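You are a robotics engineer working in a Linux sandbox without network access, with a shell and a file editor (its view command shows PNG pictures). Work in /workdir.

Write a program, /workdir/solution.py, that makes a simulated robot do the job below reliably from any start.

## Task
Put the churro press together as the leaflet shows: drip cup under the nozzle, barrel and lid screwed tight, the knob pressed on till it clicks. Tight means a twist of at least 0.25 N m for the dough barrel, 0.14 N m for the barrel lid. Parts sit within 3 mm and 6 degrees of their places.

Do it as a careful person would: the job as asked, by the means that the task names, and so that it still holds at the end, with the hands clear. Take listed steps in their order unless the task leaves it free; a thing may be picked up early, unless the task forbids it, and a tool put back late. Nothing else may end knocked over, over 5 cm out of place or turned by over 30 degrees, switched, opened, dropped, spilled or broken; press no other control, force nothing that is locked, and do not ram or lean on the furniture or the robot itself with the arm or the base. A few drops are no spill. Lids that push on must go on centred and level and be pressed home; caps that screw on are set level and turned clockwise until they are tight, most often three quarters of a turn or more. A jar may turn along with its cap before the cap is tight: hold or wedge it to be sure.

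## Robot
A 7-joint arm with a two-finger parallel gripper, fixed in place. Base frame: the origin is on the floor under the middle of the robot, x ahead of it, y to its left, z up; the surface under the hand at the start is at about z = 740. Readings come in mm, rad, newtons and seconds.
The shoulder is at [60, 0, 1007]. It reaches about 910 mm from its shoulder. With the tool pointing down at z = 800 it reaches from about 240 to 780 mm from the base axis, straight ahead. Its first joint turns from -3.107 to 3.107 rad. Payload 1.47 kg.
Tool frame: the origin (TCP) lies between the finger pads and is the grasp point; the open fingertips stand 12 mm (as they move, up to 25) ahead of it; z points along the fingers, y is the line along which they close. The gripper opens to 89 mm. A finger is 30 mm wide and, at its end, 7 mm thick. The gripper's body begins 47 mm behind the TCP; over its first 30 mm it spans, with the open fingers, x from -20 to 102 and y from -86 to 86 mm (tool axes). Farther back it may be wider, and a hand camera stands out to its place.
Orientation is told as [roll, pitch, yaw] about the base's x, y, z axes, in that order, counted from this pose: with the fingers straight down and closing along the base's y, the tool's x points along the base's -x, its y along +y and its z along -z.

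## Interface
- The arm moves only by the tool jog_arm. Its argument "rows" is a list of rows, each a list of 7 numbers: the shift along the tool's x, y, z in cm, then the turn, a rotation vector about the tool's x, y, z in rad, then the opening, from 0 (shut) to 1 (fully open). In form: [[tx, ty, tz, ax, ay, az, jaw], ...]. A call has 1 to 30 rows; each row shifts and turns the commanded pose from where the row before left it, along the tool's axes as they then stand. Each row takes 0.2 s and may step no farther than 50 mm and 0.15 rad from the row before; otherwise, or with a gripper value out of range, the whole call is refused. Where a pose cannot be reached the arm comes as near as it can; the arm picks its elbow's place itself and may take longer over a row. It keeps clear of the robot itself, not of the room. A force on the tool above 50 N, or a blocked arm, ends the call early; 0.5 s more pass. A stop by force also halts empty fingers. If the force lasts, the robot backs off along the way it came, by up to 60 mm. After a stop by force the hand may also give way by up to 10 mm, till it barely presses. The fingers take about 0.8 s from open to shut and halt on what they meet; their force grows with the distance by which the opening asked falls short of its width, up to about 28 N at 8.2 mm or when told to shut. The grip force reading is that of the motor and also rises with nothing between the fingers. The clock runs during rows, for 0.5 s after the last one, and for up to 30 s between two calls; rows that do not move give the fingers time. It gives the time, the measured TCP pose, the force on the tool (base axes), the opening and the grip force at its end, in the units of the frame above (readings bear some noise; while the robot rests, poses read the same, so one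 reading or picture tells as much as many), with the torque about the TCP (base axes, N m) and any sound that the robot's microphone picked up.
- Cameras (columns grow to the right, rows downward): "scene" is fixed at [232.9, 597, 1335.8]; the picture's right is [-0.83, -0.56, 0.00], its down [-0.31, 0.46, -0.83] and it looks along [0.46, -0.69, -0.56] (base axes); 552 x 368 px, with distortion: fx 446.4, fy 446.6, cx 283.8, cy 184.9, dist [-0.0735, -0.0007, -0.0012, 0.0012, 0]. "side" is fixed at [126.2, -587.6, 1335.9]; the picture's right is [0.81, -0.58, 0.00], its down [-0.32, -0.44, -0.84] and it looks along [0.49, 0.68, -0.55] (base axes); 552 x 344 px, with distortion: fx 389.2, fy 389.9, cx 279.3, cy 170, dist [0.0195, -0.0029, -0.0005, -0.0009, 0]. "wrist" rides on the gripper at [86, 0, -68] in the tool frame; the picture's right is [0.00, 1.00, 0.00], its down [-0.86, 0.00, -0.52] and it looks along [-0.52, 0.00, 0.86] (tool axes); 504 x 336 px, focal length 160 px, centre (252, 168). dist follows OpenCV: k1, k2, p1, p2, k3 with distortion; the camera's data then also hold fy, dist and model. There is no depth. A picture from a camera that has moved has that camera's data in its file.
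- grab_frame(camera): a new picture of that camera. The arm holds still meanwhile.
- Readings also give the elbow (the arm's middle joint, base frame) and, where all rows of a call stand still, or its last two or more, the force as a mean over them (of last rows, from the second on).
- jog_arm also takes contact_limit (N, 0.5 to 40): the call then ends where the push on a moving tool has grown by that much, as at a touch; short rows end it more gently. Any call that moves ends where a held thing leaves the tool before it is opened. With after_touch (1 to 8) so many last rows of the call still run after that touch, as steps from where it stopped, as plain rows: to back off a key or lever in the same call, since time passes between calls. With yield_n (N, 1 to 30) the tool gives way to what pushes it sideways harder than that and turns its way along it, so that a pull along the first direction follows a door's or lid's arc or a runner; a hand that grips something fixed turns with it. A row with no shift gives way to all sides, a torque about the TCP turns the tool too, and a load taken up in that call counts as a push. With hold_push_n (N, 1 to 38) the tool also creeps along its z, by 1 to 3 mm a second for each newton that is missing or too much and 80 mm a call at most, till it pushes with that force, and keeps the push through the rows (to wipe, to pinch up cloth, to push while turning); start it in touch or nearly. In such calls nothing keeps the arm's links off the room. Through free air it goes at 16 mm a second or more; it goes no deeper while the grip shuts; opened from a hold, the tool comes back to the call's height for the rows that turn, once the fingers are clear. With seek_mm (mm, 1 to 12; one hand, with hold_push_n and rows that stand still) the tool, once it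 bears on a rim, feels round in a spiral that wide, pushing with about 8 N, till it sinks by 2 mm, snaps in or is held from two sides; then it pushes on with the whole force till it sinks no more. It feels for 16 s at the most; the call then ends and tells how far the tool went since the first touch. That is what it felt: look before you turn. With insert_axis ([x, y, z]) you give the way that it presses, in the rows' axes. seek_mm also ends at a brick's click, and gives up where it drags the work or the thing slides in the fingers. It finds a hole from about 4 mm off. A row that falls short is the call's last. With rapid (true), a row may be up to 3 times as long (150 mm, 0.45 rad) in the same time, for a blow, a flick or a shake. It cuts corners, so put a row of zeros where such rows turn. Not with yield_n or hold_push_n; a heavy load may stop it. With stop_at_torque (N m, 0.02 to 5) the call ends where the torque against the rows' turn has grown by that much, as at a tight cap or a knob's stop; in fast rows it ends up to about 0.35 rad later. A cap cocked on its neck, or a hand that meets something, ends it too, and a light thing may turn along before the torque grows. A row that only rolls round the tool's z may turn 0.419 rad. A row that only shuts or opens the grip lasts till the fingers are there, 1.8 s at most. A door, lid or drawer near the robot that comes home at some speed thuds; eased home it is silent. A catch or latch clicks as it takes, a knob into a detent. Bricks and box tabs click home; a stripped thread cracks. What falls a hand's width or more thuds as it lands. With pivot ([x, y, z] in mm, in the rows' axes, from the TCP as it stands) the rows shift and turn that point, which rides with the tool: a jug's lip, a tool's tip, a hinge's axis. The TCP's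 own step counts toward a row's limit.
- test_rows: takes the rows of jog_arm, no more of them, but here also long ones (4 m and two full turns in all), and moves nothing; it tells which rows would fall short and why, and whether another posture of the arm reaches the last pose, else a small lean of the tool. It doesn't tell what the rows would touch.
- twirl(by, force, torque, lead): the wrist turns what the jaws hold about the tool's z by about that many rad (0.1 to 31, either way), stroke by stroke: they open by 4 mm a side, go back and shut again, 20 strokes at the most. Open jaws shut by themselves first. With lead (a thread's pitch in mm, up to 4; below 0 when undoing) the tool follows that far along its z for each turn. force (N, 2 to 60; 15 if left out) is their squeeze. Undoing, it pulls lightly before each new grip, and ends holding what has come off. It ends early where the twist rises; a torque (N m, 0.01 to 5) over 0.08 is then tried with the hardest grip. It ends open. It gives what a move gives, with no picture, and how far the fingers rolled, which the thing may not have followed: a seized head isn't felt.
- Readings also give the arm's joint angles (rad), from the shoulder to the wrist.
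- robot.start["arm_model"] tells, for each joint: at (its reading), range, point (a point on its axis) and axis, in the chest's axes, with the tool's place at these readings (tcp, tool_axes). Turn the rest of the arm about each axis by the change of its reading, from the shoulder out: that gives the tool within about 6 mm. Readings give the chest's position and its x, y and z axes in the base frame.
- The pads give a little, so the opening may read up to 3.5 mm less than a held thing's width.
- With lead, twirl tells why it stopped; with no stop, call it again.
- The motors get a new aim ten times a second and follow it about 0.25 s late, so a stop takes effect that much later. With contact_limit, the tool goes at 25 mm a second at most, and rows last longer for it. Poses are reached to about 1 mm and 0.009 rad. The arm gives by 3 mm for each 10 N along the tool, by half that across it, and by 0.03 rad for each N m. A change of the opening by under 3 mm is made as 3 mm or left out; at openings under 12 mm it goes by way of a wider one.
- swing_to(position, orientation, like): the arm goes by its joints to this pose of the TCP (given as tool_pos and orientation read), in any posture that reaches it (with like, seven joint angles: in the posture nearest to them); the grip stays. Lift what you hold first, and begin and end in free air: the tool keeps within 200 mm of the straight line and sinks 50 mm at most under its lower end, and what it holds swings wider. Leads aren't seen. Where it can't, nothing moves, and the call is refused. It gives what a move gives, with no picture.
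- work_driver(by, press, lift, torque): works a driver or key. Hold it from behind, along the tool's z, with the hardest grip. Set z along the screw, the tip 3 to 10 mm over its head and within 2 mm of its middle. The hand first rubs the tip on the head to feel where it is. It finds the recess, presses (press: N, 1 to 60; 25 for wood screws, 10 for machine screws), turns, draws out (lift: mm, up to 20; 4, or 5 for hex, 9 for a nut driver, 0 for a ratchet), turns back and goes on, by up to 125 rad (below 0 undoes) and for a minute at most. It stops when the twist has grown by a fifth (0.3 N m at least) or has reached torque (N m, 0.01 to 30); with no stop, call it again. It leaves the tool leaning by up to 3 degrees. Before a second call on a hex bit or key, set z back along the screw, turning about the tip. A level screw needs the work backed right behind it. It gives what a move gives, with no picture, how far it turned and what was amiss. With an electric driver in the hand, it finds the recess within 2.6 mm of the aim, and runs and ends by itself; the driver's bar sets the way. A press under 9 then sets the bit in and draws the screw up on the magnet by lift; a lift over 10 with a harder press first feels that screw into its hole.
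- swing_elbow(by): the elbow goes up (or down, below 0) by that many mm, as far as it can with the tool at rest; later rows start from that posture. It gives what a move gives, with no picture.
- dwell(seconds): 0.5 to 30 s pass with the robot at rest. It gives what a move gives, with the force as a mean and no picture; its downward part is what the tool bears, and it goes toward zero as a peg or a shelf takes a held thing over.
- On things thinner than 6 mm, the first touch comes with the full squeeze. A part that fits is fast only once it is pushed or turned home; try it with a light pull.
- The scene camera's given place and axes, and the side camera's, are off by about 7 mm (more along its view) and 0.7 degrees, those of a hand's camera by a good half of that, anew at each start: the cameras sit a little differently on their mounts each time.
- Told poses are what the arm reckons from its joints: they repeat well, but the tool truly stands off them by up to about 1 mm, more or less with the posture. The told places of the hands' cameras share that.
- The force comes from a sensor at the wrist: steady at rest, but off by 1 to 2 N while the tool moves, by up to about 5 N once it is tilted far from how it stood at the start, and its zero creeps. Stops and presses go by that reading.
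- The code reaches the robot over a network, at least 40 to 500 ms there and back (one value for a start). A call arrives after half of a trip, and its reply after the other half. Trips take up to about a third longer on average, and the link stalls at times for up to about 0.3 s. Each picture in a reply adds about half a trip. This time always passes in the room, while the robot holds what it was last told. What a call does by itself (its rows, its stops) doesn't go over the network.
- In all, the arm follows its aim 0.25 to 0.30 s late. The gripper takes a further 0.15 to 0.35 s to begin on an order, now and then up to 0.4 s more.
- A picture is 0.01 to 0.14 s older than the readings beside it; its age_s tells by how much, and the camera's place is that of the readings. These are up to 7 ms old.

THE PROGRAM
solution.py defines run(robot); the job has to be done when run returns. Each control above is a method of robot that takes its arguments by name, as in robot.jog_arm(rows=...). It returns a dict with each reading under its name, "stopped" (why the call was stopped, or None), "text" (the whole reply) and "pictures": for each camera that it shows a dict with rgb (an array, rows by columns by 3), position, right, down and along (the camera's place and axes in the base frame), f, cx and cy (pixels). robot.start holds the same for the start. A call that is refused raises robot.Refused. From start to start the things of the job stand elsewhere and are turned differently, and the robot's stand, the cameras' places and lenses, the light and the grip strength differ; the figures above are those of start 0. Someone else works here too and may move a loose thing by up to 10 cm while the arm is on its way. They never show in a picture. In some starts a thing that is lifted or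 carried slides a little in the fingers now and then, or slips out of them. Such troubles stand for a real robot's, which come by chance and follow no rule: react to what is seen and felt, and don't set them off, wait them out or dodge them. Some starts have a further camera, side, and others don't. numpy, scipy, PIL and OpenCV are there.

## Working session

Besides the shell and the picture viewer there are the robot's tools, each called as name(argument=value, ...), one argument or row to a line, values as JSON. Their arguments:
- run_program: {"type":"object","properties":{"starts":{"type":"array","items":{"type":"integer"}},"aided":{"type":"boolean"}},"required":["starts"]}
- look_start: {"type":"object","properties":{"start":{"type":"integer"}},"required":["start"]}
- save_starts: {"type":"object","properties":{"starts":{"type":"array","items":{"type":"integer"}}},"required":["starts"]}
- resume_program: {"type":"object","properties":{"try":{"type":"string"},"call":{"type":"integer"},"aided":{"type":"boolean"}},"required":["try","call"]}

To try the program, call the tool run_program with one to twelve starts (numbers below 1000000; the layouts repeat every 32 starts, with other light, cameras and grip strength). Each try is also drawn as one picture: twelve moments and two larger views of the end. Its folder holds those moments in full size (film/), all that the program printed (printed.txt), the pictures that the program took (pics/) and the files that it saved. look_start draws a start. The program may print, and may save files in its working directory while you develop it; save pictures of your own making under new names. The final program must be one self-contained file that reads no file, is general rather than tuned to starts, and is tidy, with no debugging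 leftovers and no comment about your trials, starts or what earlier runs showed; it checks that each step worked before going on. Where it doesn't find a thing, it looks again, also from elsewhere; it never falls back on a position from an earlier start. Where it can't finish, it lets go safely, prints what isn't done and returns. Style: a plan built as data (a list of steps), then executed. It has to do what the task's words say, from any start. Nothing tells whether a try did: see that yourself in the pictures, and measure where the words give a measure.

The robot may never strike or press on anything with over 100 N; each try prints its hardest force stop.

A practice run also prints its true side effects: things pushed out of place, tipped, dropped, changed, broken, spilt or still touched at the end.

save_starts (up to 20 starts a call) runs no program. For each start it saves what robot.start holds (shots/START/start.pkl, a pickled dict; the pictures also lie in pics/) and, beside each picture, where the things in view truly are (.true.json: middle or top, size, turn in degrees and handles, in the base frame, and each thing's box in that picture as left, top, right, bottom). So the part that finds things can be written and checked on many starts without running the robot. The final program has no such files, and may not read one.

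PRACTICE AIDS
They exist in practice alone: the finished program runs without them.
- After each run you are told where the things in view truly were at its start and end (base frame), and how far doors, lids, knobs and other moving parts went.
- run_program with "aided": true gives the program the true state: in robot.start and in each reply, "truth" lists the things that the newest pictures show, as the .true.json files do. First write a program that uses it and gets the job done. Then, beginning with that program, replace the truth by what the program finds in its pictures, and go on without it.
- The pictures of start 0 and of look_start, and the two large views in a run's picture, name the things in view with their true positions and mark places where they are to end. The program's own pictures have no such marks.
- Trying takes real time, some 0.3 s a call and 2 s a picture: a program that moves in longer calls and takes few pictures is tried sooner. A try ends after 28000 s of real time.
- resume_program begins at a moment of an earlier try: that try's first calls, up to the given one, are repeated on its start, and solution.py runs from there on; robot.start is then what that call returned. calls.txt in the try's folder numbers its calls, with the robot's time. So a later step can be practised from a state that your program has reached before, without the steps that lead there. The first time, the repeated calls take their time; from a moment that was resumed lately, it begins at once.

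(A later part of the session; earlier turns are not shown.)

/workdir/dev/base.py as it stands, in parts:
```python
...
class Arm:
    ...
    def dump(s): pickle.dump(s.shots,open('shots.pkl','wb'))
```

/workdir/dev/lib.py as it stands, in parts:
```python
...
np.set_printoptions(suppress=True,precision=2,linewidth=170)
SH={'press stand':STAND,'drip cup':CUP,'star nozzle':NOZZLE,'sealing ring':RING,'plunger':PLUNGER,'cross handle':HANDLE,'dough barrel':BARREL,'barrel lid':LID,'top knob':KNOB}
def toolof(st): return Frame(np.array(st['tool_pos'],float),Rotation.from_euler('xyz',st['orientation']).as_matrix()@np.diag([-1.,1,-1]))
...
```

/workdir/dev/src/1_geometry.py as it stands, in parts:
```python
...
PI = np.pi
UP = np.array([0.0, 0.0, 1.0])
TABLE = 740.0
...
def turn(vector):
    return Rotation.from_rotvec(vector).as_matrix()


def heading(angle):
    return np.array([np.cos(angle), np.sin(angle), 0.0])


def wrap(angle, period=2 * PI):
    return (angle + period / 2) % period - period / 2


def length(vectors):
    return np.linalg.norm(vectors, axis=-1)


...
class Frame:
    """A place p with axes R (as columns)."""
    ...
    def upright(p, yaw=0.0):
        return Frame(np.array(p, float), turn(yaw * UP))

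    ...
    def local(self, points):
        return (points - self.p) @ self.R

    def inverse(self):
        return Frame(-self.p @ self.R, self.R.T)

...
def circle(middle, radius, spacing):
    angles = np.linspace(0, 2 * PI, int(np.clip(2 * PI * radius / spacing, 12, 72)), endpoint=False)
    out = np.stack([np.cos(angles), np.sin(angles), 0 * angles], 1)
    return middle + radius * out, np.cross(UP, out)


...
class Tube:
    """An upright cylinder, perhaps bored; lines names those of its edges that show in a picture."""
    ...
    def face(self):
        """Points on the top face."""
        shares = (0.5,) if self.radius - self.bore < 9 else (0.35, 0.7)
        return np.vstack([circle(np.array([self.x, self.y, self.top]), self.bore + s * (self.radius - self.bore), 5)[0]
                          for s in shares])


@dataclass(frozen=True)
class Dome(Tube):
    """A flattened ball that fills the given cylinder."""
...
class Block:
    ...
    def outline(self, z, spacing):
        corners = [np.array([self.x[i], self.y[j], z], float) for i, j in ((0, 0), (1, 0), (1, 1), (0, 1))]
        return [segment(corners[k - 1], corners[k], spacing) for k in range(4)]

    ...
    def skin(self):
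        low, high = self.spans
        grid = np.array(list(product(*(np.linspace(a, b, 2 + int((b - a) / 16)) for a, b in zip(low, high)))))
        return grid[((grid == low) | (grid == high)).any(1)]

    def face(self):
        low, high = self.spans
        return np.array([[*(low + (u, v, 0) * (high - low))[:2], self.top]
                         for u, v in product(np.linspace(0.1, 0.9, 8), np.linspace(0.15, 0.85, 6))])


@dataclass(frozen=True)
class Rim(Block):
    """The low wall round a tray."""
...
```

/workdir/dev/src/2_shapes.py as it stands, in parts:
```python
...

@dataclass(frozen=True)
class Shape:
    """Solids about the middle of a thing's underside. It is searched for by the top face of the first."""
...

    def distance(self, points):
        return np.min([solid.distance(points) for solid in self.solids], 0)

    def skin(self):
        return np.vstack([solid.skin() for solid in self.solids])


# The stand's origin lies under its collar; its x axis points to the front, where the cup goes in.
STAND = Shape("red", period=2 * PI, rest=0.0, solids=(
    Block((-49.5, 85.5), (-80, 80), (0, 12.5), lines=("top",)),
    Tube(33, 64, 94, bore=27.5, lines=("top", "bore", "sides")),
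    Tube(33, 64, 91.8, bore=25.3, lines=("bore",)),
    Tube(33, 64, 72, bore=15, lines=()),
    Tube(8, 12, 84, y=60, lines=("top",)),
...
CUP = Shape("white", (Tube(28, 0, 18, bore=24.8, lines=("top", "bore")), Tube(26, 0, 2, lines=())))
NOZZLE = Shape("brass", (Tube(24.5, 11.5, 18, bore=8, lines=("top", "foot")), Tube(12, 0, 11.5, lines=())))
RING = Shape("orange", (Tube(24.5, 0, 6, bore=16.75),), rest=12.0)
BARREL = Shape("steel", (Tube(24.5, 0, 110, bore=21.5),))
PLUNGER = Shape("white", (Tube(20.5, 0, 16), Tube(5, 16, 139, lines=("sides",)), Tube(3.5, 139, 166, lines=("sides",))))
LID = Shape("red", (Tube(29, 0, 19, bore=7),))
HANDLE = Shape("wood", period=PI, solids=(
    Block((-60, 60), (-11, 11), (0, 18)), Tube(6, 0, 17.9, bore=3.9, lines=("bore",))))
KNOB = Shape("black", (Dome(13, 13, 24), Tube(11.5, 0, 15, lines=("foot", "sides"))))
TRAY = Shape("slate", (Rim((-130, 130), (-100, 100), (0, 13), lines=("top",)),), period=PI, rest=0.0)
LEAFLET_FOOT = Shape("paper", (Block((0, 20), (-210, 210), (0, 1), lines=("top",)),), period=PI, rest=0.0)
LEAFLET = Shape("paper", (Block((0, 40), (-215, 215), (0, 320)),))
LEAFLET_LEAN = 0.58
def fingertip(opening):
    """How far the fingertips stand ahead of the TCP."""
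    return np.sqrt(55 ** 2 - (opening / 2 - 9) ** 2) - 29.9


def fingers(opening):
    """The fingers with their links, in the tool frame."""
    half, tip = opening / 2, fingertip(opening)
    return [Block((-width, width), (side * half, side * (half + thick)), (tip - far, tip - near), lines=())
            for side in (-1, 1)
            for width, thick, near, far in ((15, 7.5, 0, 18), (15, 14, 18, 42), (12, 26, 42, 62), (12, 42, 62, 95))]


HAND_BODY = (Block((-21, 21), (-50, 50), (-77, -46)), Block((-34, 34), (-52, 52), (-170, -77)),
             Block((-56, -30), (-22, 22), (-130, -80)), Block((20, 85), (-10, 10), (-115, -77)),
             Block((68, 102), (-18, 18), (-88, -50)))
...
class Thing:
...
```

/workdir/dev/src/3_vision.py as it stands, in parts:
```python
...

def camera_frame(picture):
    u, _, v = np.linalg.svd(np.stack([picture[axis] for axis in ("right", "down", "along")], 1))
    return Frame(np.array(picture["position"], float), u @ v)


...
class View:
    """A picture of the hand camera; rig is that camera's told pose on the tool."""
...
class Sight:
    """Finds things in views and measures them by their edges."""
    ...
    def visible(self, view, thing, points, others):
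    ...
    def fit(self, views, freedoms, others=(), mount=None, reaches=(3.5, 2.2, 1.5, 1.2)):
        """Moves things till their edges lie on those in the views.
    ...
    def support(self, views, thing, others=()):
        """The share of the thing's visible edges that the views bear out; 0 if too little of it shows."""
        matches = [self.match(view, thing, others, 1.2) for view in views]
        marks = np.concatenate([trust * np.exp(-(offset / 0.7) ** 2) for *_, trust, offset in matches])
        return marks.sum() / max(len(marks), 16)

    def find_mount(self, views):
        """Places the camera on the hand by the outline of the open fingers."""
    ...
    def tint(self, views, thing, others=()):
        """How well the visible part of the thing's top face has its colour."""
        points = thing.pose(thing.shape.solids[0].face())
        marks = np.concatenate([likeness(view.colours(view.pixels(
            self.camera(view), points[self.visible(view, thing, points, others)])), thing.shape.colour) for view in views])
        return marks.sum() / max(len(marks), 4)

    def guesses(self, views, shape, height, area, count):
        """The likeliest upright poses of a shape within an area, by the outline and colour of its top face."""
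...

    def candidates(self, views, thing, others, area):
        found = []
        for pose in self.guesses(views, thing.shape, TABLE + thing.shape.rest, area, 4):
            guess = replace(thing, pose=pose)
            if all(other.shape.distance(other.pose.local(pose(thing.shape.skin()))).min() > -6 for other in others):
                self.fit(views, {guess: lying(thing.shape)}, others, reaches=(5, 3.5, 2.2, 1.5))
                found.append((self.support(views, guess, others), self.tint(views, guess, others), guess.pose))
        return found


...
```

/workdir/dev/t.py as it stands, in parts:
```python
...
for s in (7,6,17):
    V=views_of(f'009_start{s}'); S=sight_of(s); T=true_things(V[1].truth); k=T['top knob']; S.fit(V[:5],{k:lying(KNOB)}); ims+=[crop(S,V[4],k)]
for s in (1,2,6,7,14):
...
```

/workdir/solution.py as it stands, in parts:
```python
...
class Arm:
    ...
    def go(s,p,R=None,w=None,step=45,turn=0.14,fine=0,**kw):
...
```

View /workdir/dev/a.png

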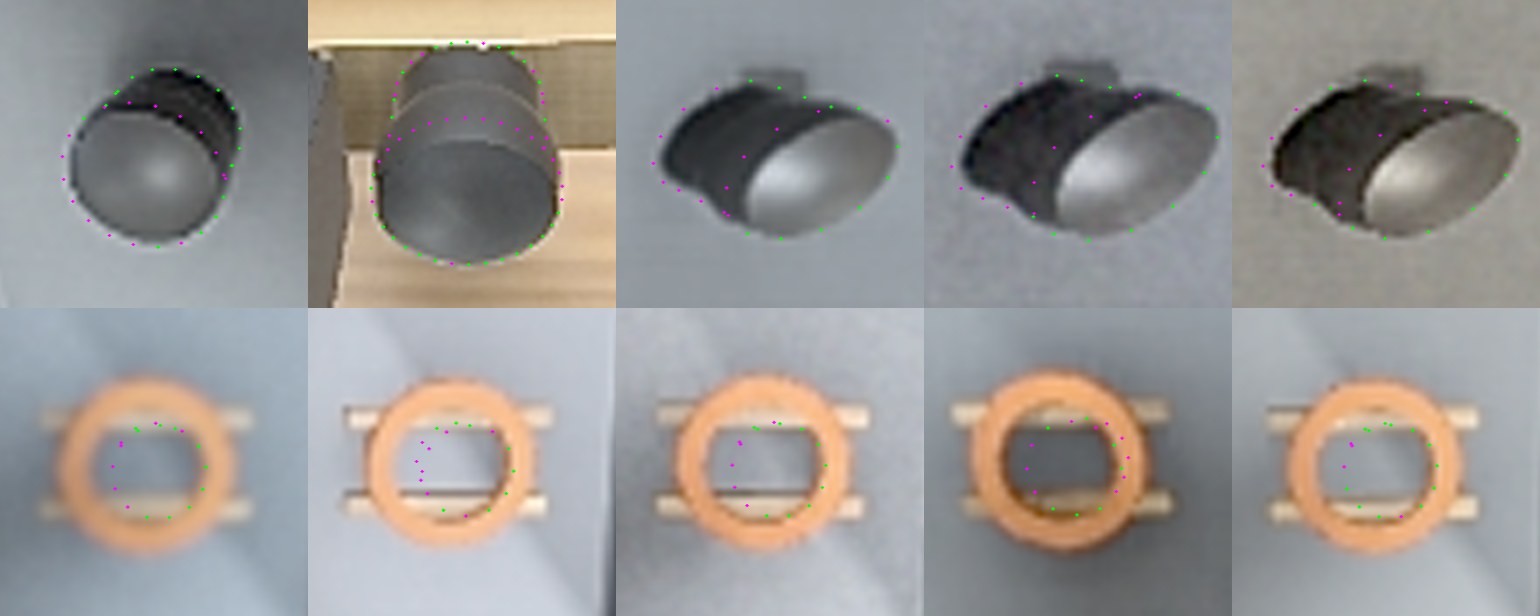

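```bash
cd /workdir && python - <<'E'
p='dev/src/1_geometry.py'; s=open(p).read()
a=s.index('@dataclass(frozen=True)\nclass Dome'); b=s.index('@dataclass(frozen=True)\nclass Block')
s=s[:a]+s[b:]
s=s.replace('''                          for s in shares])
''','''                          for s in shares])

    def flank(self):
        return circle(np.array([self.x, self.y, (self.bottom + self.top) / 2]), self.radius, 4)[0]
''')
s=s.replace('''np.linspace(0.15, 0.85, 6))])
''','''np.linspace(0.15, 0.85, 6))])

    def flank(self):
        return np.vstack([points for points, _ in self.outline(np.mean(self.z), 20)])
''')
s=s.replace("2 + int((b - a) / 16)","2 + int((b - a) / 13)")
open(p,'w').write(s)
p='dev/src/2_shapes.py'; s=open(p).read()
s=s.replace('KNOB = Shape("black", (Dome(13, 13, 24), Tube(11.5, 0, 15, lines=("foot", "sides"))))','''KNOB = Shape("black", (Tube(13, 11, 21, lines=("top", "sides")), Tube(11, 0, 11, lines=("foot", "sides")),
                       Tube(3, 21, 24, lines=())))''')
s+='''
    def distance(self, points):
        return self.shape.distance(self.pose.local(points))

    def covers(self, point):
        """Whether the thing lies over or under a point."""
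        x, y, _ = self.pose.local(point)
        return any(solid.distance(np.array([x, y, solid.top - 0.5])) < 3 for solid in self.shape.solids)
'''
open(p,'w').write(s)
p='dev/src/3_vision.py'; s=open(p).read()
s=s.replace('''of the thing's top face has its colour."""
        points = thing.pose(thing.shape.solids[0].face())''','''of the thing's first solid has its colour."""
        solid = thing.shape.solids[0]
        points = thing.pose(np.vstack([solid.face(), solid.flank()]))''')
a=s.index('    def candidates(')
s=s[:a]+'''    def merit(self, views, thing, others):
        """How surely the thing is where it is supposed to be; SURE or more if it is."""
        return self.support(views, thing, others) * min(1.0, 0.3 + 2 * self.tint(views, thing, others))

    def confirm(self, views, thing, others, freedom=None):
        """Refines the thing's pose if it is about where it was supposed to be."""
        guess = replace(thing)
        others = [other for other in others if other is not thing]
        self.fit(views, {guess: lying(thing.shape) if freedom is None else freedom}, others, reaches=(5, 3.5, 2.2, 1.5, 1.2))
        if self.merit(views, guess, others) < SURE:
            return False
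        thing.pose = guess.pose
        return True

    def search(self, views, thing, others, area):
        """Looks for the thing standing anywhere in the area, clear of the others."""
        others = [other for other in others if other is not thing]
        found = []
        for pose in self.guesses(views, thing.shape, TABLE + thing.shape.rest, area, 5):
            guess = replace(thing, pose=pose)
            if not any(other.covers(pose.p) for other in others):
                self.fit(views, {guess: lying(thing.shape)}, others, reaches=(5, 5, 3.5, 2.2, 1.5))
                found.append((self.merit(views, guess, others), guess.pose))
        merit, pose = max(found, key=lambda entry: entry[0], default=(0, None))
        if merit >= SURE:
            thing.pose = pose
        return merit >= SURE


def lying(shape):
    """How a thing that stands upright may be off its supposed pose, as rows for Sight.fit."""
    return np.diag([5, 5, 0 if shape is STAND else 1.5, 0, 0, 5 if shape.period else 0])
'''
s=s.replace('''def camera_frame(''','''SURE = 0.38


def camera_frame(''')
open(p,'w').write(s)
E
cat > dev/src/4_arm.py <<'E'


# ------------------------------------------------------------------ moving

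SHOULDER = np.array([60.0, 0.0, 1007.0])
WIDE = 88.7     # the gripper's full opening


class Setback(Exception):
    """Something did not go as planned; the step may be tried again."""


def azimuth(point):
    return np.arctan2(point[1] - SHOULDER[1], point[0] - SHOULDER[0])


@dataclass(frozen=True)
class Stance:
    """A pose of the tool, fingers down. The camera is on the side it is facing; lean swings the tips that way."""
    p: np.ndarray
    facing: float
    lean: float = 0.0

    @property
    def frame(self):
        return Frame(self.p, turn(self.facing * UP) @ turn((0, -self.lean, 0)) @ np.diag([1.0, -1.0, -1.0]))

    @staticmethod
    def putting(point, place, facing, lean=0.0):
        """The stance that puts a point of the tool frame at a place."""
        return Stance(place - Stance(np.zeros(3), facing, lean).frame(point), facing, lean)

    def moved(self, shift):
        return replace(self, p=self.p + shift)

    def toward(self, other, share):
        return Stance(self.p + share * (other.p - self.p), self.facing + share * (other.facing - self.facing),
                      self.lean + share * (other.lean - self.lean))

    def slack(self):
        """How much farther the arm could stretch."""
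        frame = self.frame
        x, y, z = frame.local(SHOULDER) + (0, 0, 247)
        return 649 - np.hypot(z, np.hypot(x, y) - 76)

    def reachable(self):
        return self.slack() > 7 and abs(self.facing - azimuth(self.p)) < 2.3

    def drawn_in(self):
        """The nearest stance toward the robot that the arm can stretch to."""
        stance = self
        while stance.slack() < 9 and stance.p[0] > 300:
            stance = stance.moved(-4 * heading(azimuth(self.p)))
        return stance


class Arm:
    """The robot's controls in terms of stances."""

    def __init__(self, robot):
        self.robot = robot
        self.read(robot.start)
        self.jaw = min(self.opening, WIDE)
        self.rig = self.tool.inverse() @ camera_frame(robot.start["pictures"]["wrist"])

    def read(self, reply):
        axes = Rotation.from_euler("xyz", reply["orientation"]).as_matrix() @ np.diag([-1.0, 1.0, -1.0])
        self.tool = Frame(np.array(reply["tool_pos"], float), axes)
        self.opening, self.joints = reply["opening"], reply["joint angles"]
        self.force = np.array(reply.get("mean force", reply["wrist_force"]), float)
        self.text, self.stopped = reply["text"], reply["stopped"]

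    @property
    def stance(self):
        rough = self.joints[0] - self.joints[6]
        facing = np.arctan2(self.tool.R[0, 1], -self.tool.R[1, 1])
        return Stance(self.tool.p, rough + wrap(facing - rough), np.arcsin(self.tool.R[2, 0]))

    def look(self):
        view = View(self.robot.grab_frame(camera="wrist")["pictures"]["wrist"], self.rig, self.opening)
        self.tool = view.tool
        return view

    def jog(self, steps, **options):
        """Runs steps (shift in mm and turn, both in the tool's axes) till they end or one is stopped."""
        rows = [[*(float(mm) / 10 for mm in step[:3]), *map(float, step[3:]), self.jaw / WIDE] for step in steps]
        for first in range(0, len(rows), 30):
            self.read(self.robot.jog_arm(rows=rows[first:first + 30], **options))
            if self.stopped:
                return

    def steps(self, goal, pace):
        start = self.stance
        swing = np.hypot(goal.facing - start.facing, goal.lean - start.lean)
        count = int(max(length(goal.p - start.p) / pace, swing / 0.12)) + 1
        frames = [self.tool] + [start.toward(goal, (k + 1) / count).frame for k in range(count)]
        changes = [a.inverse() @ b for a, b in zip(frames, frames[1:])]
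        return [np.r_[change.p, Rotation.from_matrix(change.R).as_rotvec()] for change in changes]

    def move(self, goal, pace=35.0):
        """Goes straight to a stance through free air."""
        for _ in range(3):
            self.jog(self.steps(goal, pace))
            if self.stopped:
                raise Setback(f"the arm was stopped: {self.stopped}")
            if length(self.tool.p - goal.p) < 4:
                return
        raise Setback("the arm did not get where it was sent")

    def settle(self, goal, point=(0, 0, 0)):
        """Trims the pose till a point of the tool frame is right over the place it has in the goal."""
        for attempt in range(6):
            miss = goal.frame(point) - self.tool(point)
            askew = Rotation.from_matrix(self.tool.R.T @ goal.frame.R).as_rotvec()
            if attempt and length(miss[:2]) < 0.3 and abs(miss[2]) < 0.8 and length(askew) < 0.012:
                return
            askew *= 0.7 * (length(askew) > 0.008)
            self.jog([np.r_[0.7 * miss @ self.tool.R - np.cross(askew, point), askew], np.zeros(6)])
            if self.stopped:
                raise Setback(f"the arm was stopped: {self.stopped}")

    def feel(self, shift, pace=2.0, limit=4.0):
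        """Shifts the tool slowly; True if it met something on the way."""
        count = int(length(shift) / pace) + 1
        self.jog([np.r_[shift @ self.tool.R / count, 0, 0, 0]] * count, contact_limit=limit)
        if self.stopped and "contact" not in self.stopped:
            raise Setback(f"the arm was stopped: {self.stopped}")
        return bool(self.stopped)

    def press(self, force, rows=5, **options):
        """Pushes straight down."""
        self.jog([np.zeros(6)] * rows, hold_push_n=force, insert_axis=(-UP @ self.tool.R).tolist(), **options)

    def grip(self, opening):
        self.jaw = min(opening, WIDE)
        self.jog([np.zeros(6)])

    def twirl(self, angle, torque, lead):
        self.read(self.robot.twirl(by=angle, force=25, torque=torque, lead=lead))
        self.jaw = min(self.opening, WIDE)
E
cat > dev/src/5_job.py <<'E'


# ------------------------------------------------------------------ the work

@dataclass(frozen=True)
class Part:
    """A part of the press. Heights are those of its underside over the table, unless said otherwise."""
    name: str
    shape: Shape
    width: float            # where it is gripped
    hold: float             # height of the fingertips over its underside
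    home: float             # in the finished press
    entry: float            # where it begins to meet what it goes into or over
    guide: str = "stand"    # the thing that it is lined up with
    squeeze: float = 0.0    # the opening asked for when gripping
    torque: float = 0.0


WORK_AREA = ((420, -560), (860, 560))
COLLAR_TOP = TABLE + STAND.height
THREAD_PITCH, THREAD_DEPTH = 3.0, 6.0


def around(point, radius):
    return point[:2] - radius, point[:2] + radius


class Job:
    """What is known of the table, and the skills that the plan calls on."""

    def __init__(self, robot, parts):
        self.arm, self.sight = Arm(robot), Sight()
        self.stand = Thing("stand", STAND)
        self.things = {part.name: Thing(part.name, part.shape) for part in parts} | {"stand": self.stand}
        self.parts = parts
        self.fixtures = []      # the trays and the leaflet
        self.mounted = []       # the things that are on the stand
        self.held = None        # the thing in the fingers...
        self.grip = None        # ...and its pose in the tool frame

    # ---- what is where

    def known(self):
        return [thing for thing in self.things.values() if thing.pose is not None]

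    def loose(self):
        return [thing for thing in self.things.values() if thing not in (self.stand, self.held, *self.mounted)]

    def look(self):
        view = self.arm.look()
        if self.held:
            self.held.pose = view.tool @ self.grip
        return view

    def overview(self, x=570.0):
        """Three pictures that cover the table."""
        views = []
        for y in sorted((-190.0, 0.0, 190.0), reverse=self.arm.tool.p[1] > 0):
            self.travel(Stance(np.array([x, y, 985.0]), 0.0, 0.34), WIDE)
            views.append(self.look())
        return views

    def find(self, things, views=None):
        """Searches the whole table for things, looking again from elsewhere while any is missing."""
        for x in (570.0, 520.0, 620.0):
            views = views or self.overview(x)
            for thing in things:
                thing.pose = None
            things = [thing for thing in things if not self.sight.search(views, thing, self.known(), WORK_AREA)]
            if not things:
                return
            views = None
        raise Setback("not found: " + ", ".join(thing.name for thing in things))

    def refresh(self, view):
        """Checks on the loose things in a view; searches for those that are no longer where they were."""
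        lost = []
        for thing in self.loose():
            if thing.pose is None:
                lost.append(thing)
            elif self.in_plain_view(view, thing) and not (
                    self.sight.confirm([view], thing, self.known())
                    or self.sight.search([view], thing, self.known(), around(thing.pose.p, 120))):
                lost.append(thing)
        if lost:
            self.find(lost)
        return not lost

    def in_plain_view(self, view, thing):
        points = thing.pose(thing.shape.solids[0].face())
        near = length(thing.pose.p - view.told.p) < 360
        return near and self.sight.visible(view, thing, points, self.known()).mean() > 0.7

    def track_stand(self, views):
        """Measures the stand anew, with all that is on it."""
        before = self.stand.pose
        others = [thing for thing in self.known() if thing not in self.mounted]
        if not (self.sight.confirm(views, self.stand, self.known())
                or self.sight.search(views, self.stand, others, around(before.p, 130))):
            raise Setback("the stand is not where it was")
        for thing in self.mounted:
            thing.pose = self.stand.pose @ before.inverse() @ thing.pose

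    # ---- keeping clear

    def clearance(self, stances, opening, ignore=()):
        """For each stance, how near the hand and what it holds come to anything else."""
        points = np.vstack([solid.skin() for solid in (*HAND_BODY, *fingers(opening))])
        if self.held:
            points = np.vstack([points, self.grip(self.held.shape.skin())])
        cloud = np.stack([stance.frame(points) for stance in stances])
        gaps = np.full(cloud.shape[:2], 40.0)
        for thing in self.known() + self.fixtures:
            if thing is not self.held and thing not in ignore:
                skin = thing.pose(thing.shape.skin())
                near = ((cloud > skin.min(0) - 40) & (cloud < skin.max(0) + 40)).all(-1)
                gaps[near] = np.minimum(gaps[near], thing.distance(cloud[near]))
        return gaps.min(1)

    def travel(self, goal, opening=None):
        """Goes to a stance by the lowest way that keeps clear of everything."""
        start = self.arm.stance
        widest = max(self.arm.opening, opening or 0)
        wanted = min(18, *self.clearance([start, goal], widest)) - 2
        routes = [[goal]]
        for height, inward in product(np.arange(max(start.p[2], goal.p[2]), 1150, 25), (0, 80)):
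            over = [end.moved((height - end.p[2]) * UP).drawn_in() for end in (start, goal)]
            middle = over[0].toward(over[1], 0.5)
            routes.append([over[0], *[middle.moved(-inward * heading(azimuth(middle.p)))] * bool(inward), over[1], goal])
        for route in routes:
            path = [a.toward(b, share) for a, b in zip([start] + route, route)
                    for share in np.linspace(0, 1, 3 + int((length(b.p - a.p) + 100 * abs(b.facing - a.facing)) / 14))[1:]]
            if min(stance.slack() for stance in path) > min(4, start.slack() - 1) \
                    and self.clearance(path, widest).min() >= wanted:
                break
        else:
            raise Setback("there is no clear way")
        for corner in route:
            if corner is goal and opening:
                self.arm.jaw = opening
            if corner is goal or length(corner.p - self.arm.tool.p) > 3:
                self.arm.move(corner, 30.0 if self.held else 45.0)

    def roomiest(self, options, opening, ignore=()):
        """Of lists of stances, the one that is reachable and leaves most room, turning and leaning little."""
        rated = []
        for stances in options:
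            if all(stance.reachable() for stance in stances):
                room, first = self.clearance(stances, opening, ignore).min(), stances[0]
                awkward = 1.5 * abs(first.facing - azimuth(first.p)) + 30 * abs(first.lean)
                rated.append((min(room, 22) - awkward - 50 * (room < 1), room, stances))
        _, room, stances = max(rated, key=lambda entry: entry[0], default=(0, 0, None))
        if room < 1:
            raise Setback("there is no room for the hand")
        return stances

    def rise(self, by):
        self.arm.move(self.arm.stance.moved(by * UP).drawn_in(), 12.0)

    def overlook(self, top):
        """A view from close above a point."""
        options = [[Stance(top + 48 * UP - 40 * heading(facing), facing)] for facing in azimuth(top) + np.arange(-2, 2.1, 0.5)]
        self.travel(self.roomiest(options, self.arm.opening)[0])
        return self.look()

    # ---- picking up and putting down

    def grasps(self, part, leans):
        thing = self.things[part.name]
        facings = azimuth(thing.pose.p) + np.arange(-2.2, 2.21, 0.2)
        if part.shape.period:
            facings = thing.pose.yaw + PI * np.arange(-2, 3)
        for facing, lean in product(facings, leans):
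            tips = thing.pose.p + (part.hold + 15 * np.sin(abs(lean))) * UP
            grasp = Stance.putting((0, 0, fingertip(part.width)), tips, facing, lean)
            yield [grasp, grasp.moved((part.shape.height - part.hold + 14) * UP)]

    def pick(self, part, leans=(0.0, 0.12, 0.24, 0.36)):
        thing, opening = self.things[part.name], part.width + 22
        if thing.pose is None:
            self.find([thing])
        for _ in range(4):
            grasp, hover = self.roomiest(self.grasps(part, leans), opening, [thing])
            if self.arm.tool.p[2] > 900 or length(self.arm.tool.p - hover.p) > 60:
                self.travel(hover.moved(max(0, 945 - hover.p[2]) * UP).drawn_in(), opening)
                self.refresh(self.look())
                grasp, hover = self.roomiest(self.grasps(part, leans), opening, [thing])
            self.travel(hover, opening)
            before, view = thing.pose, self.look()
            if not self.sight.confirm([view], thing, self.known()):
                self.rise(70)
            elif length(thing.pose.p - before.p) < 6:
                break
        else:
            raise Setback(f"the {part.name} does not stay where it was seen")
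        shift = thing.pose.p - before.p
        grasp = replace(grasp.moved(shift), facing=grasp.facing + thing.pose.yaw - before.yaw)
        self.arm.settle(replace(grasp, p=hover.p + shift))
        if self.arm.feel((grasp.p[2] - self.arm.tool.p[2]) * UP, 4.0, 5.0) and self.arm.tool.p[2] > grasp.p[2] + 3:
            raise Setback(f"the fingers met something over the {part.name}")
        self.arm.settle(grasp)
        self.arm.grip(part.squeeze)
        if not part.squeeze and abs(self.arm.opening - part.width) > 3:
            raise Setback(f"the fingers did not close on the {part.name}")
        self.held, self.grip = thing, self.arm.tool.inverse() @ thing.pose
        self.rise(25)
        self.measure_grip(self.look())

    def measure_grip(self, view):
        """Finds how the held thing lies between the pads, where it may have slid or swung."""
        x, y, z = view.tool.R.T
        pads = view.tool((0, 0, fingertip(self.arm.opening) - 5))
        nothing = np.zeros(3)
        swing = np.r_[np.cross(y, self.held.pose.p - pads) / 100, y]
        freedom = np.array([np.r_[3 * x, nothing], np.r_[0.3 * y, nothing], np.r_[2 * z, nothing],
                            np.r_[nothing, 0.1 * x], 3 * swing, np.r_[nothing, 0.3 * z]])
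        if not self.sight.confirm([view], self.held, self.known(), freedom):
            raise Setback(f"the {self.held.name} is not in the fingers as it should be")
        self.grip = view.tool.inverse() @ self.held.pose

    def carrying(self, place, facing):
        """The stance that holds the thing upright with its underside at a place."""
        axis = self.grip.R[:, 2]
        return Stance.putting(self.grip.p, place, facing, np.arctan2(axis[0], -axis[2]))

    def underside(self):
        """Height over the table of the held thing."""
        return self.arm.tool(self.grip.p)[2] - TABLE

    def let_go(self, by=12.0):
        thing, pose = self.held, self.arm.tool @ self.grip
        self.arm.grip(max(self.arm.opening, 2 * 5) + by)
        thing.pose, self.held = Frame.upright(pose.p, pose.yaw), None

    # ---- fitting

    def seat(self, part, height=None):
        """The place on the press's axis, as the part's guide shows it, at a height over the table."""
        return np.r_[self.things[part.guide].pose.p[:2], TABLE + (part.home if height is None else height)]

    def leans_for(self, part):
        """The leans with which the arm can stretch to the top of the press."""
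        place = self.seat(part, part.entry + part.hold + 12)
        return [lean for lean in (0.0, 0.12, 0.24, 0.36)
                if Stance.putting((0, 0, fingertip(part.width)), place + 15 * lean * UP, azimuth(place), lean).reachable()]

    def present(self, part):
        """Fetches a part and lines it up just over its entry."""
        if self.held is None:
            self.pick(part, self.leans_for(part))
        facings = azimuth(self.stand.pose.p) + np.arange(-2, 2.1, 0.5)
        if part.shape.period:
            facings = self.stand.pose.yaw + PI / 2 + PI * np.arange(-2, 2)
        hover = self.roomiest([[self.carrying(self.seat(part, part.entry + 7), facing)] for facing in facings],
                              self.arm.opening, [self.stand, *self.mounted])[0]
        aside = 18 * UP - 22 * heading(hover.facing) + 30 * heading(hover.facing + PI / 2) * bool(part.shape.period)
        self.travel(hover.moved(aside).drawn_in())
        view = self.look()
        self.measure_grip(view)
        self.track_stand([view])
        if part.guide != "stand":
            self.sight.confirm([view], self.things[part.guide], self.known(), np.diag([1.0, 1.0, 0, 0, 0, 0]))
        self.arm.move(self.carrying(self.seat(part, part.entry + 7), hover.facing), 10.0)
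        self.measure_grip(self.look())
        facing = hover.facing
        if part.shape.period:
            facing = self.arm.stance.facing + wrap(self.stand.pose.yaw + PI / 2 - self.held.pose.yaw, PI)
        self.arm.settle(self.carrying(self.seat(part, part.entry + 3), facing), self.grip.p)

    def insert(self, part, height):
        """Lowers the held part till it rests at about a height, feeling for the way in where it catches."""
        for _ in range(4):
            stages = ((part.entry - 6, 1.2), (height + 5, 4.0), (height - 3, 1.2))
            for level, pace in stages:
                level = max(level, height - 3)
                if self.underside() > level + 0.5 and self.arm.feel((level - self.underside()) * UP, pace):
                    break
            if self.underside() < height + 1.8:
                return
            self.arm.press(8, seek_mm=3)
        raise Setback(f"the {part.name} does not go in")

    def check_seated(self, part):
        """Looks whether the part is in its place."""
        thing = self.things[part.name]
        thing.pose = Frame.upright(self.seat(part), thing.pose.yaw)
        if thing not in self.mounted:
            self.mounted.append(thing)
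        view = self.overlook(self.seat(part, max(t.pose.p[2] + t.shape.height for t in (self.stand, *self.mounted)) - TABLE))
        self.track_stand([view])
        home = thing.pose = Frame.upright(self.seat(part), thing.pose.yaw)
        seen = self.sight.confirm([view], thing, self.known(), np.diag([1, 1, 3, 2, 2, 3 * bool(part.shape.period)]))
        if not seen or length(thing.pose.p - home.p) > 2.6 or thing.pose.tilt > 0.08:
            raise Setback(f"the {part.name} is not seated")
        thing.pose = Frame.upright(np.r_[thing.pose.p[:2], home.p[2]], thing.pose.yaw)

    # ---- the steps of the plan

    def survey(self):
        """Finds everything, and on the way the true place of the camera on the hand."""
        start = Stance(np.array([520.0, 0.0, 1020.0]), 0.0)
        self.arm.read(self.arm.robot.swing_to(position=start.p.tolist(), orientation=[0, 0, PI], like=[0, 0, 0, 1.6, 0, 1.6, 0]))
        views = self.overview()
        self.sight.find_mount(views)
        foot = self.sight.guesses(views, LEAFLET_FOOT, TABLE, ((650, -300), (950, 300)), 1)[0]
        self.fixtures = [Thing("leaflet", LEAFLET, foot @ Frame(np.zeros(3), turn((0, LEAFLET_LEAN, 0))))]
        self.fixtures += [Thing("tray", TRAY, pose) for pose in self.sight.guesses(views, TRAY, TABLE, WORK_AREA, 2)]
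        self.find([self.stand, *sorted(self.loose(), key=lambda thing: -thing.shape.solids[0].skin().max())], views)
        doubt = np.diag([2, 2, 2, 1, 1, 0.5])
        self.sight.fit(views, {thing: lying(thing.shape) for thing in self.known()}, mount=doubt)
        top, close = self.stand.pose(STAND.height * UP), []
        for facing in azimuth(top) + np.array([-1.5, 0, 1.5]):
            options = [[Stance(top + lift * UP + 25 * heading(facing), facing)] for lift in (52, 75, 100)]
            self.travel(self.roomiest(options, WIDE)[0])
            close.append(self.look())
        self.track_stand(close[-1:])
        self.sight.fit(close, {self.stand: lying(STAND)}, self.known(), mount=doubt)

    def cup_ways(self, part, stand):
        """Stances to set the cup down before a stand, then to begin and to end pushing it under the collar."""
        front = stand.R[:, 0]
        tip = fingertip(part.width)
        for side, set_lean, push_lean, turns in product((1, -1), (0.0, 0.3), (0.3, 0.23), (-1, 0, 1)):
            facing = stand.yaw + PI * (side > 0) + 2 * PI * turns
            if set_lean and side < 0:
                continue
            tips = stand((60, 0, part.home + part.hold + 15 * set_lean))
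            corner = (15 * side, 0, fingertip(20))
            yield [Stance.putting((0, 0, tip), tips, facing, set_lean),
                   Stance.putting(corner, stand((96, 0, part.home + 10)), facing, set_lean),
                   Stance.putting(corner, stand((62, 0, part.home + 10)), facing, side * push_lean / 2 + set_lean / 2),
                   Stance.putting(corner, stand((25.5, 0, part.home + 10)), facing, side * push_lean)]

    def best_cup_way(self, part):
        rated = []
        for way in self.cup_ways(part, self.stand.pose):
            if all(stance.reachable() for stance in way):
                cup, others = self.things[part.name], [self.stand, self.things[part.name]]
                tight = min(*self.clearance(way[:1], part.width + 12, [cup]), *self.clearance(way[1:], 20, [cup]))
                if tight > 1.5:
                    rated.append((min(self.clearance(way, part.width, others).min(), 15) + tight, way))
        return max(rated, key=lambda entry: entry[0], default=(0, None))[1]

    def workable(self, part):
        """Whether the arm gets at the top of the press and at the cup's way in."""
        top = self.stand.pose.p + 295 * UP
        return Stance(top, azimuth(top)).reachable() and self.best_cup_way(part) is not None

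    def make_room(self, part):
        """Slides the stand by its collar, as little as will do, if the arm can't do the work where it stands."""
        if self.workable(part):
            return
        stand, origin = self.stand, self.stand.pose
        obstacles = [thing for thing in self.known() + self.fixtures if thing is not stand]
        skin = origin(STAND.skin())
        gap = min(8, *(thing.distance(skin).min() for thing in obstacles)) - 1
        for way, angle in product(np.arange(15, 200, 10), (0, 0.4, -0.4, 0.8, -0.8, 1.3, -1.3)):
            shift = -way * heading(azimuth(origin.p) + angle)
            swept = skin + np.linspace(0, 1, 6)[:, None, None] * shift
            stand.pose = Frame(origin.p + shift * (1 - 6 / way), origin.R)
            if min(thing.distance(swept).min() for thing in obstacles) >= gap and self.workable(part):
                break
        else:
            stand.pose = origin
            raise Setback("there is no place for the stand within reach")
        stand.pose = origin
        grasps = [Stance(origin(88 * UP), origin.yaw + PI / 2 + PI * turns) for turns in range(-2, 2)]
        grasp, hover = self.roomiest([[grasp, grasp.moved(35 * UP)] for grasp in grasps], WIDE, [stand])
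        self.travel(hover, WIDE)
        self.track_stand([self.look()])
        if length(stand.pose.p - origin.p) > 4 or self.arm.feel(grasp.p - self.arm.tool.p, 4.0, 5.0):
            raise Setback("the stand has moved")
        self.arm.grip(0)
        if abs(self.arm.opening - 66) > 3:
            raise Setback("the fingers did not close on the collar")
        self.arm.move(self.arm.stance.moved(shift + 1.5 * UP), 3.0)
        self.arm.grip(WIDE)
        stand.pose = Frame(stand.pose.p + shift, stand.pose.R)
        self.rise(45)
        self.track_stand([self.look()])
        if not self.workable(part):
            raise Setback("the stand is still out of reach")

    def slide_in(self, part):
        """Sets the cup down on the stand's plate and pushes it between the rails."""
        cup = self.things[part.name]
        way = self.best_cup_way(part)
        if way is None:
            raise Setback("there is no way in for the cup")
        self.pick(part, [way[0].lean])
        self.travel(self.carrying(self.stand.pose((68, 0, part.home + 22)), way[0].facing))
        view = self.look()
        self.measure_grip(view)
        self.track_stand([view])
        way = self.best_cup_way(part)
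        self.arm.move(self.carrying(self.stand.pose((60, 0, part.home + 5)), way[0].facing), 8.0)
        self.arm.feel(-5.5 * UP, 1.2)
        self.let_go()
        self.arm.move(way[1], 8.0)
        self.arm.grip(20)
        self.arm.settle(way[1])
        self.arm.move(way[2], 5.0)
        self.arm.move(way[2].toward(way[3], 0.8), 4.0)
        self.arm.feel(way[3].p - self.arm.tool.p, 1.0)
        self.arm.move(way[2], 10.0)
        cup.pose = Frame.upright(self.seat(part))
        self.check_seated(part)

    def drop_in(self, part):
        """Lets a flat part go in the mouth of the collar, with the fingertips just over the rim."""
        self.present(part)
        tips = self.arm.tool((0, 0, fingertip(self.arm.opening)))[2] - 15 * abs(self.arm.stance.lean)
        self.arm.feel((COLLAR_TOP + 0.7 - tips) * UP, 1.2)
        self.let_go(part.width + 9 - self.arm.opening)
        self.rise(20)
        self.check_seated(part)

    def lower_in(self, part):
        """Lowers a part all the way to its place and lets go."""
        self.present(part)
        self.insert(part, part.home)
        self.let_go(18)
        self.rise_clear(part)
        self.check_seated(part)

    def rise_clear(self, part):
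        thing = self.things[part.name]
        top = max(t.pose.p[2] + t.shape.height for t in (thing, *self.mounted))
        self.rise(max(5, top + 8 - self.arm.tool((0, 0, fingertip(self.arm.opening)))[2]))

    def screw_on(self, part):
        """Sets a part level on its thread and turns it till it is tight."""
        self.present(part)
        self.insert(part, part.home + THREAD_DEPTH)
        tips = self.seat(part, self.underside() + part.hold)
        level = Stance.putting((0, 0, fingertip(part.width)), tips, self.arm.stance.facing)
        self.let_go()
        self.arm.move(level, 5.0)
        self.arm.settle(level)
        for _ in range(3):
            self.arm.twirl(16, part.torque, THREAD_PITCH)
            if self.arm.stopped:
                break
        tight = "torque" in (self.arm.stopped or "")
        self.rise_clear(part)
        self.check_seated(part)
        if not tight:
            raise Setback(f"the {part.name} did not come tight")

    def snap_on(self, part):
        """Sets the knob on the rod and presses it with the shut fingers till it clicks."""
        self.present(part)
        self.insert(part, part.home + 2)
        self.let_go(16)
        self.rise_clear(part)
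        self.arm.grip(0)
        top = self.seat(part, part.home + 2 + part.shape.height)
        stance = Stance.putting((0, 0, fingertip(0)), top + 3 * UP, azimuth(top))
        self.arm.move(stance, 10.0)
        self.arm.settle(stance)
        self.arm.feel(-8 * UP, 1.2)
        self.arm.press(38, rows=12)
        clicked = "snap" in self.arm.text or "click" in self.arm.text
        self.rise(15)
        self.arm.grip(50)
        self.check_seated(part)
        if not clicked:
            raise Setback(f"the {part.name} did not click")

    def withdraw(self):
        self.travel(Stance(np.array([500.0, 0.0, 1060.0]), 0.0), WIDE)


# ------------------------------------------------------------------ the plan

@dataclass(frozen=True)
class Step:
    what: str
    skill: object
    part: Part = None


DRIP_CUP = Part("drip cup", CUP, width=56, hold=6, home=12.5, entry=12.5)
PLAN = [
    Step("find the parts", Job.survey),
    Step("get the stand within reach", Job.make_room, DRIP_CUP),
    Step("slide the drip cup under the collar", Job.slide_in, DRIP_CUP),
    Step("put the star nozzle into the collar", Job.drop_in,
         Part("star nozzle", NOZZLE, width=49, hold=13, home=60, entry=94)),
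    Step("lay the sealing ring on the nozzle", Job.drop_in,
         Part("sealing ring", RING, width=49, hold=2, home=78, entry=94, squeeze=43)),
    Step("screw the dough barrel tight", Job.screw_on,
         Part("dough barrel", BARREL, width=49, hold=88, home=84, entry=94, torque=0.35)),
    Step("put the plunger into the barrel", Job.lower_in,
         Part("plunger", PLUNGER, width=10, hold=118, home=84, entry=194, guide="dough barrel")),
    Step("screw the barrel lid tight", Job.screw_on,
         Part("barrel lid", LID, width=58, hold=6, home=183.5, entry=250, guide="dough barrel", torque=0.2)),
    Step("put the cross handle on the rod", Job.lower_in,
         Part("cross handle", HANDLE, width=22, hold=4, home=224, entry=250, guide="plunger")),
    Step("press the top knob on till it clicks", Job.snap_on,
         Part("top knob", KNOB, width=26, hold=6, home=242, entry=250, guide="plunger")),
    Step("take the hand away", Job.withdraw),
]


def run(robot):
    job = Job(robot, [step.part for step in PLAN if step.part])
    for number, step in enumerate(PLAN):
        try:
            step.skill(job, *[step.part] * bool(step.part))
        except Setback as setback:
            print(f"Could not {step.what}: {setback}")
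            return
E
cat > dev/harness.py <<'E'


# ======================= development harness =======================
import pickle as _pk, time as _tm, traceback as _tb
np.set_printoptions(suppress=True,precision=1,linewidth=200)
_LOG=[]; _TR={}
def _brief(r):
    skip=('t:','tool_pos','orientation','wrist_force','moment','opening','finger_force','joint','elbow','chest','mean force','stopped')
    ex=[l for l in r['text'].split('\n') if not l.startswith(skip)]
    return f"t{r['t']} {r['tool_pos']} {r['orientation']} F{r.get('mean force',r['wrist_force'])} o{r['opening']} g{r['finger_force']} {r['stopped'] or ''} {ex or ''}"
class _Robot:
    def __init__(s,r): s.r=r; s.start=r.start; s.Refused=r.Refused; s.n=0; s.last=r.start; s.shots=[]
    def __getattr__(s,name):
        def call(**kw):
            r=getattr(s.r,name)(**kw); s.n+=1
            for t in r.get('truth',[]) or []: _TR[t['name']]=t
            if name=='grab_frame':
                s.shots.append({'pictures':r['pictures'],'truth':r.get('truth'),'state':s.last,'call':s.n}); _say(f'#{s.n} PIC {len(s.shots)-1}')
            else:
                s.last=r; _say(f"#{s.n} {name[:4]}{len(kw.get('rows',[]))} {({k:v for k,v in kw.items() if k not in('rows','insert_axis')}) or ''} {_brief(r)}")
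            return r
        return call
_F=open('log.txt','w')
def _say(*a): print(*a,file=_F,flush=True)
def _err(thing):
    t=_TR.get({'stand':'press stand'}.get(thing.name,thing.name))
    if t is None or thing.pose is None: return ''
    c=thing.pose((18,0,47) if thing.shape is STAND else (0,0,thing.shape.height/2))
    return f"err{c-np.array(t['centre'])} true{t['centre']} y{t['yaw']:.0f} tilt{t['tilt']}"
def _wrap_sight(name):
    f=getattr(Sight,name)
    def g(self,views,thing,others,*a):
        before=thing.pose; m=[]; me=Sight.merit
        def merit(s,v,t,o):
            x=me(s,v,t,o); m.append(f"{s.support(v,t,o):.2f}/{s.tint(v,t,o):.2f}"); return x
        Sight.merit=merit
        ok=f(self,views,thing,others,*a); Sight.merit=me
        p=thing.pose
        _say(f"     {name} {thing.name} {'ok' if ok else 'FAILED'} {' '.join(m)}",*([] if p is None else [p.p,f"y{np.degrees(p.yaw):.1f} tilt{np.degrees(p.tilt):.1f}",'' if before is None else f"d{p.p-before.p}",_err(thing)]))
        _LOG.append((name,len(_R[0].shots)-1,len(views),thing.name,ok,mvec(self.mount),{t.name:(t.pose.p,t.pose.R) for t in [*others,thing] if t.pose is not None},None if before is None else (before.p,before.R)))
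        return ok
    setattr(Sight,name,g)
def mvec(m): return np.r_[m.p,Rotation.from_matrix(m.R).as_rotvec()*100]
_wrap_sight('confirm'); _wrap_sight('search')
def _wrap_job(name):
    f=getattr(Job,name)
    def g(self,*a,**k):
        _say(f"== {name} {a[0].name if a and hasattr(a[0],'name') else ''}"); return f(self,*a,**k)
    setattr(Job,name,g)
for _n in ('pick','present','insert','check_seated','find','let_go','rise_clear','recover'):
    if hasattr(Job,_n): _wrap_job(_n)
_si=Setback.__init__
def _sinit(s,*a): _say('!!!! SETBACK',*a); Exception.__init__(s,*a)
Setback.__init__=_sinit
_run=run; _R=[None]
def run(robot):
    r=_R[0]=_Robot(robot); t0=_tm.process_time()
    try: _run(r)
    except Exception: _say(_tb.format_exc()); print(_tb.format_exc()[-600:])
    finally:
        _pk.dump(r.shots,open('shots.pkl','wb')); _pk.dump(_LOG,open('fits.pkl','wb')); _pk.dump(robot.start,open('start.pkl','wb'))
        print('calls',r.n,'pics',len(r.shots),'cpu',round(_tm.process_time()-t0))
E
cat > dev/build.sh <<'E'
#!/bin/bash
cd /workdir; cat dev/src/[0-9]*.py > dev/clean.py
if [ "$1" = final ]; then cp dev/clean.py solution.py; else cat dev/clean.py dev/harness.py > solution.py; fi
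python -c "import ast;ast.parse(open('solution.py').read())" && python -m pyflakes dev/clean.py 2>/dev/null; wc -l solution.py
E
chmod +x dev/build.sh; dev/build.sh; grep -h -i "stopped" runs/006_start0/printed.txt runs/008_start0/printed.txt | head -3; grep -h -o "contact.\{0,100\}" runs/00[68]_start0/printed.txt | sort | uniq -c | sort -rn | head -5;  grep -h "contact_limit" -A0 runs/006_start0/calls.txt | head -3; grep -h -o "g[0-9.]* [a-z].*" runs/00[678]_start0/printed.txt | cut -d' ' -f2- | cut -c1-150 | sort | uniq -c
```

```text
1245 solution.py
go[593, -30, 778] t21.7 [593.1, -30.1, 787.4] [-0.004, 0.0, 3.142] F[0.5, 0.2, 0.0] M[-0.05, 0.01, 0.01] o0.0 g22.5 stopped in row 4: the force on the tool changed by as much as was asked; the commanded pose now lies on the row's line, as far along as the tool got ["stopped in row 4: the force on the tool changed by as much as was asked; the commanded pose now lies on the row's line, as far along as the tool got"]
go[653, -30, 852] t55.5 [652.8, -30.0, 857.0] [0.0, 0.0, 3.142] F[0.3, 0.2, 0.0] M[-0.06, 0.02, 0.01] o48.8 g27.5 stopped in row 6: the force on the tool changed by as much as was asked; the commanded pose now lies on the row's line, as far along as the tool got ["stopped in row 6: the force on the tool changed by as much as was asked; the commanded pose now lies on the row's line, as far along as the tool got"]
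go[653, -30, 920] t106.4 [652.9, -30.2, 932.8] [-0.002, -0.002, -3.138] F[-0.3, 0.2, -0.3] M[0.0, 0.04, 0.02] o49.1 g27.9 stopped in row 7: the force on the tool changed by as much as was asked; the commanded pose now lies on the row's line, as far along as the tool got ["stopped in row 7: the force on the tool changed by as much as was asked; the commanded pose now lies on the row's line, as far along as the tool got"]
      1 ring', [652.0, -30.0, 821.0], -91.0, 0)]
      1 stopped in row 17: the force on the tool changed by as much as was asked; the commanded pose now lies on the row's line, as far along as the tool got 
      1 stopped in row 18: the force on the tool changed by as much as was asked; the commanded pose now lies on the row's line, as far along as the tool got 
      1 stopped in row 24: the force on the tool changed by as much as was asked; the commanded pose now lies on the row's line, as far along as the tool got 
      1 stopped in row 4: the force on the tool changed by as much as was asked; the commanded pose now lies on the row's line, as far along as the tool got 
      1 stopped in row 4: the force on the tool changed by as much as was asked; the commanded pose now lies on the row's line, as far along as the tool got [
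      1 stopped in row 5: it sank and bears again, or is held from two sides; the commanded pose is now the measured one ['the tool went since the first touch
      1 stopped in row 5: the force on the tool changed by as much as was asked; the commanded pose now lies on the row's line, as far along as the tool got [
      1 stopped in row 6: the force on the tool changed by as much as was asked; the commanded pose now lies on the row's line, as far along as the tool got [
      1 stopped in row 7: the force on the tool changed by as much as was asked; the commanded pose now lies on the row's line, as far along as the tool got [
      1 stopped in row 8: the force on the tool changed by as much as was asked; the commanded pose now lies on the row's line, as far along as the tool got 
      1 stopped in row 8: the force on the tool changed by as much as was asked; the commanded pose now lies on the row's line, as far along as the tool got [
      2 the twist at the wrist rose to the torque asked for ['fingers rolled: 0.524', 'strokes: 2', 'stopped: the twist at the wrist rose to the torque asked 
      1 the twist at the wrist rose to the torque asked for ['fingers rolled: 0.524', 'strokes: 2']
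      1 the twist at the wrist rose to the torque asked for ['fingers rolled: 11.484', 'strokes: 6']
```

```bash
cd /workdir && sed -i 's/"contact" not in self.stopped/"as much as was asked" not in self.stopped/' dev/src/4_arm.py && dev/build.sh
```

```text
1245 solution.py
```

run_program(
  starts=[1],
  aided=true,
)

```text
start 1: the program ran to its end; ended at 57 s after 26 calls; force stops 0; side effects: churro dish is still touched; picture: runs/010_start1/film.png
truly, at the start (base frame, mm): press stand middle [635.0, -30.0, 787.0], turned -90.0 degrees; drip cup middle [570.0, -225.0, 753.0], turned -90.0 degrees; star nozzle middle [585.0, 255.0, 753.0], turned -90.0 degrees; sealing ring middle [585.0, 168.0, 755.0], turned -90.0 degrees; plunger middle [705.0, 165.0, 827.0], turned -90.0 degrees; cross handle middle [660.0, -270.0, 753.0], turned -90.0 degrees; dough barrel middle [705.0, 250.0, 799.0], turned -90.0 degrees; barrel lid middle [570.0, -312.0, 753.0], turned -90.0 degrees; top knob middle [727.0, -270.0, 756.0], turned -90.0 degrees; grey spares tray middle [645.0, -270.0, 746.0], turned -90.0 degrees
truly, at the end (base frame, mm): press stand middle [635.0, -30.0, 787.0], turned -90.0 degrees; drip cup middle [584.0, -30.0, 781.0], turned -101.0 degrees; star nozzle middle [585.0, 255.0, 753.0], turned -90.0 degrees; sealing ring middle [585.0, 168.0, 755.0], turned -90.0 degrees; plunger middle [705.0, 165.0, 827.0], turned -90.0 degrees; cross handle middle [660.0, -270.0, 753.0], turned -90.0 degrees; dough barrel middle [705.0, 250.0, 799.0], turned -90.0 degrees; barrel lid middle [570.0, -312.0, 753.0], turned -90.0 degrees; top knob middle [727.0, -270.0, 756.0], turned -90.0 degrees; grey parts tray middle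 [645.0, 210.0, 746.0], turned -90.0 degrees; grey spares tray middle [645.0, -270.0, 746.0], turned -90.0 degrees; churro press leaflet middle [905.0, 43.0, 873.0], turned -91.0 degrees
Traceback (most recent call last):
  File "solution.py", line 1241, in run
    try: _run(r)
         ~~~~^^^
  File "solution.py", line 1180, in run
    step.skill(job, *[step.part] * bool(step.part))
    ~~~~~~~~~~^^^^^^^^^^^^^^^^^^^^^^^^^^^^^^^^^^^^^
  File "solution.py", line 1066, in slide_in
    self.arm.move(self.carrying(self.stand.pose((60, 0, part.home + 5)), way[0].facing), 8.0)
                                                                         ~~~^^^
TypeError: 'NoneType' object is not subscriptable

calls 26 pics 10 cpu 14
```

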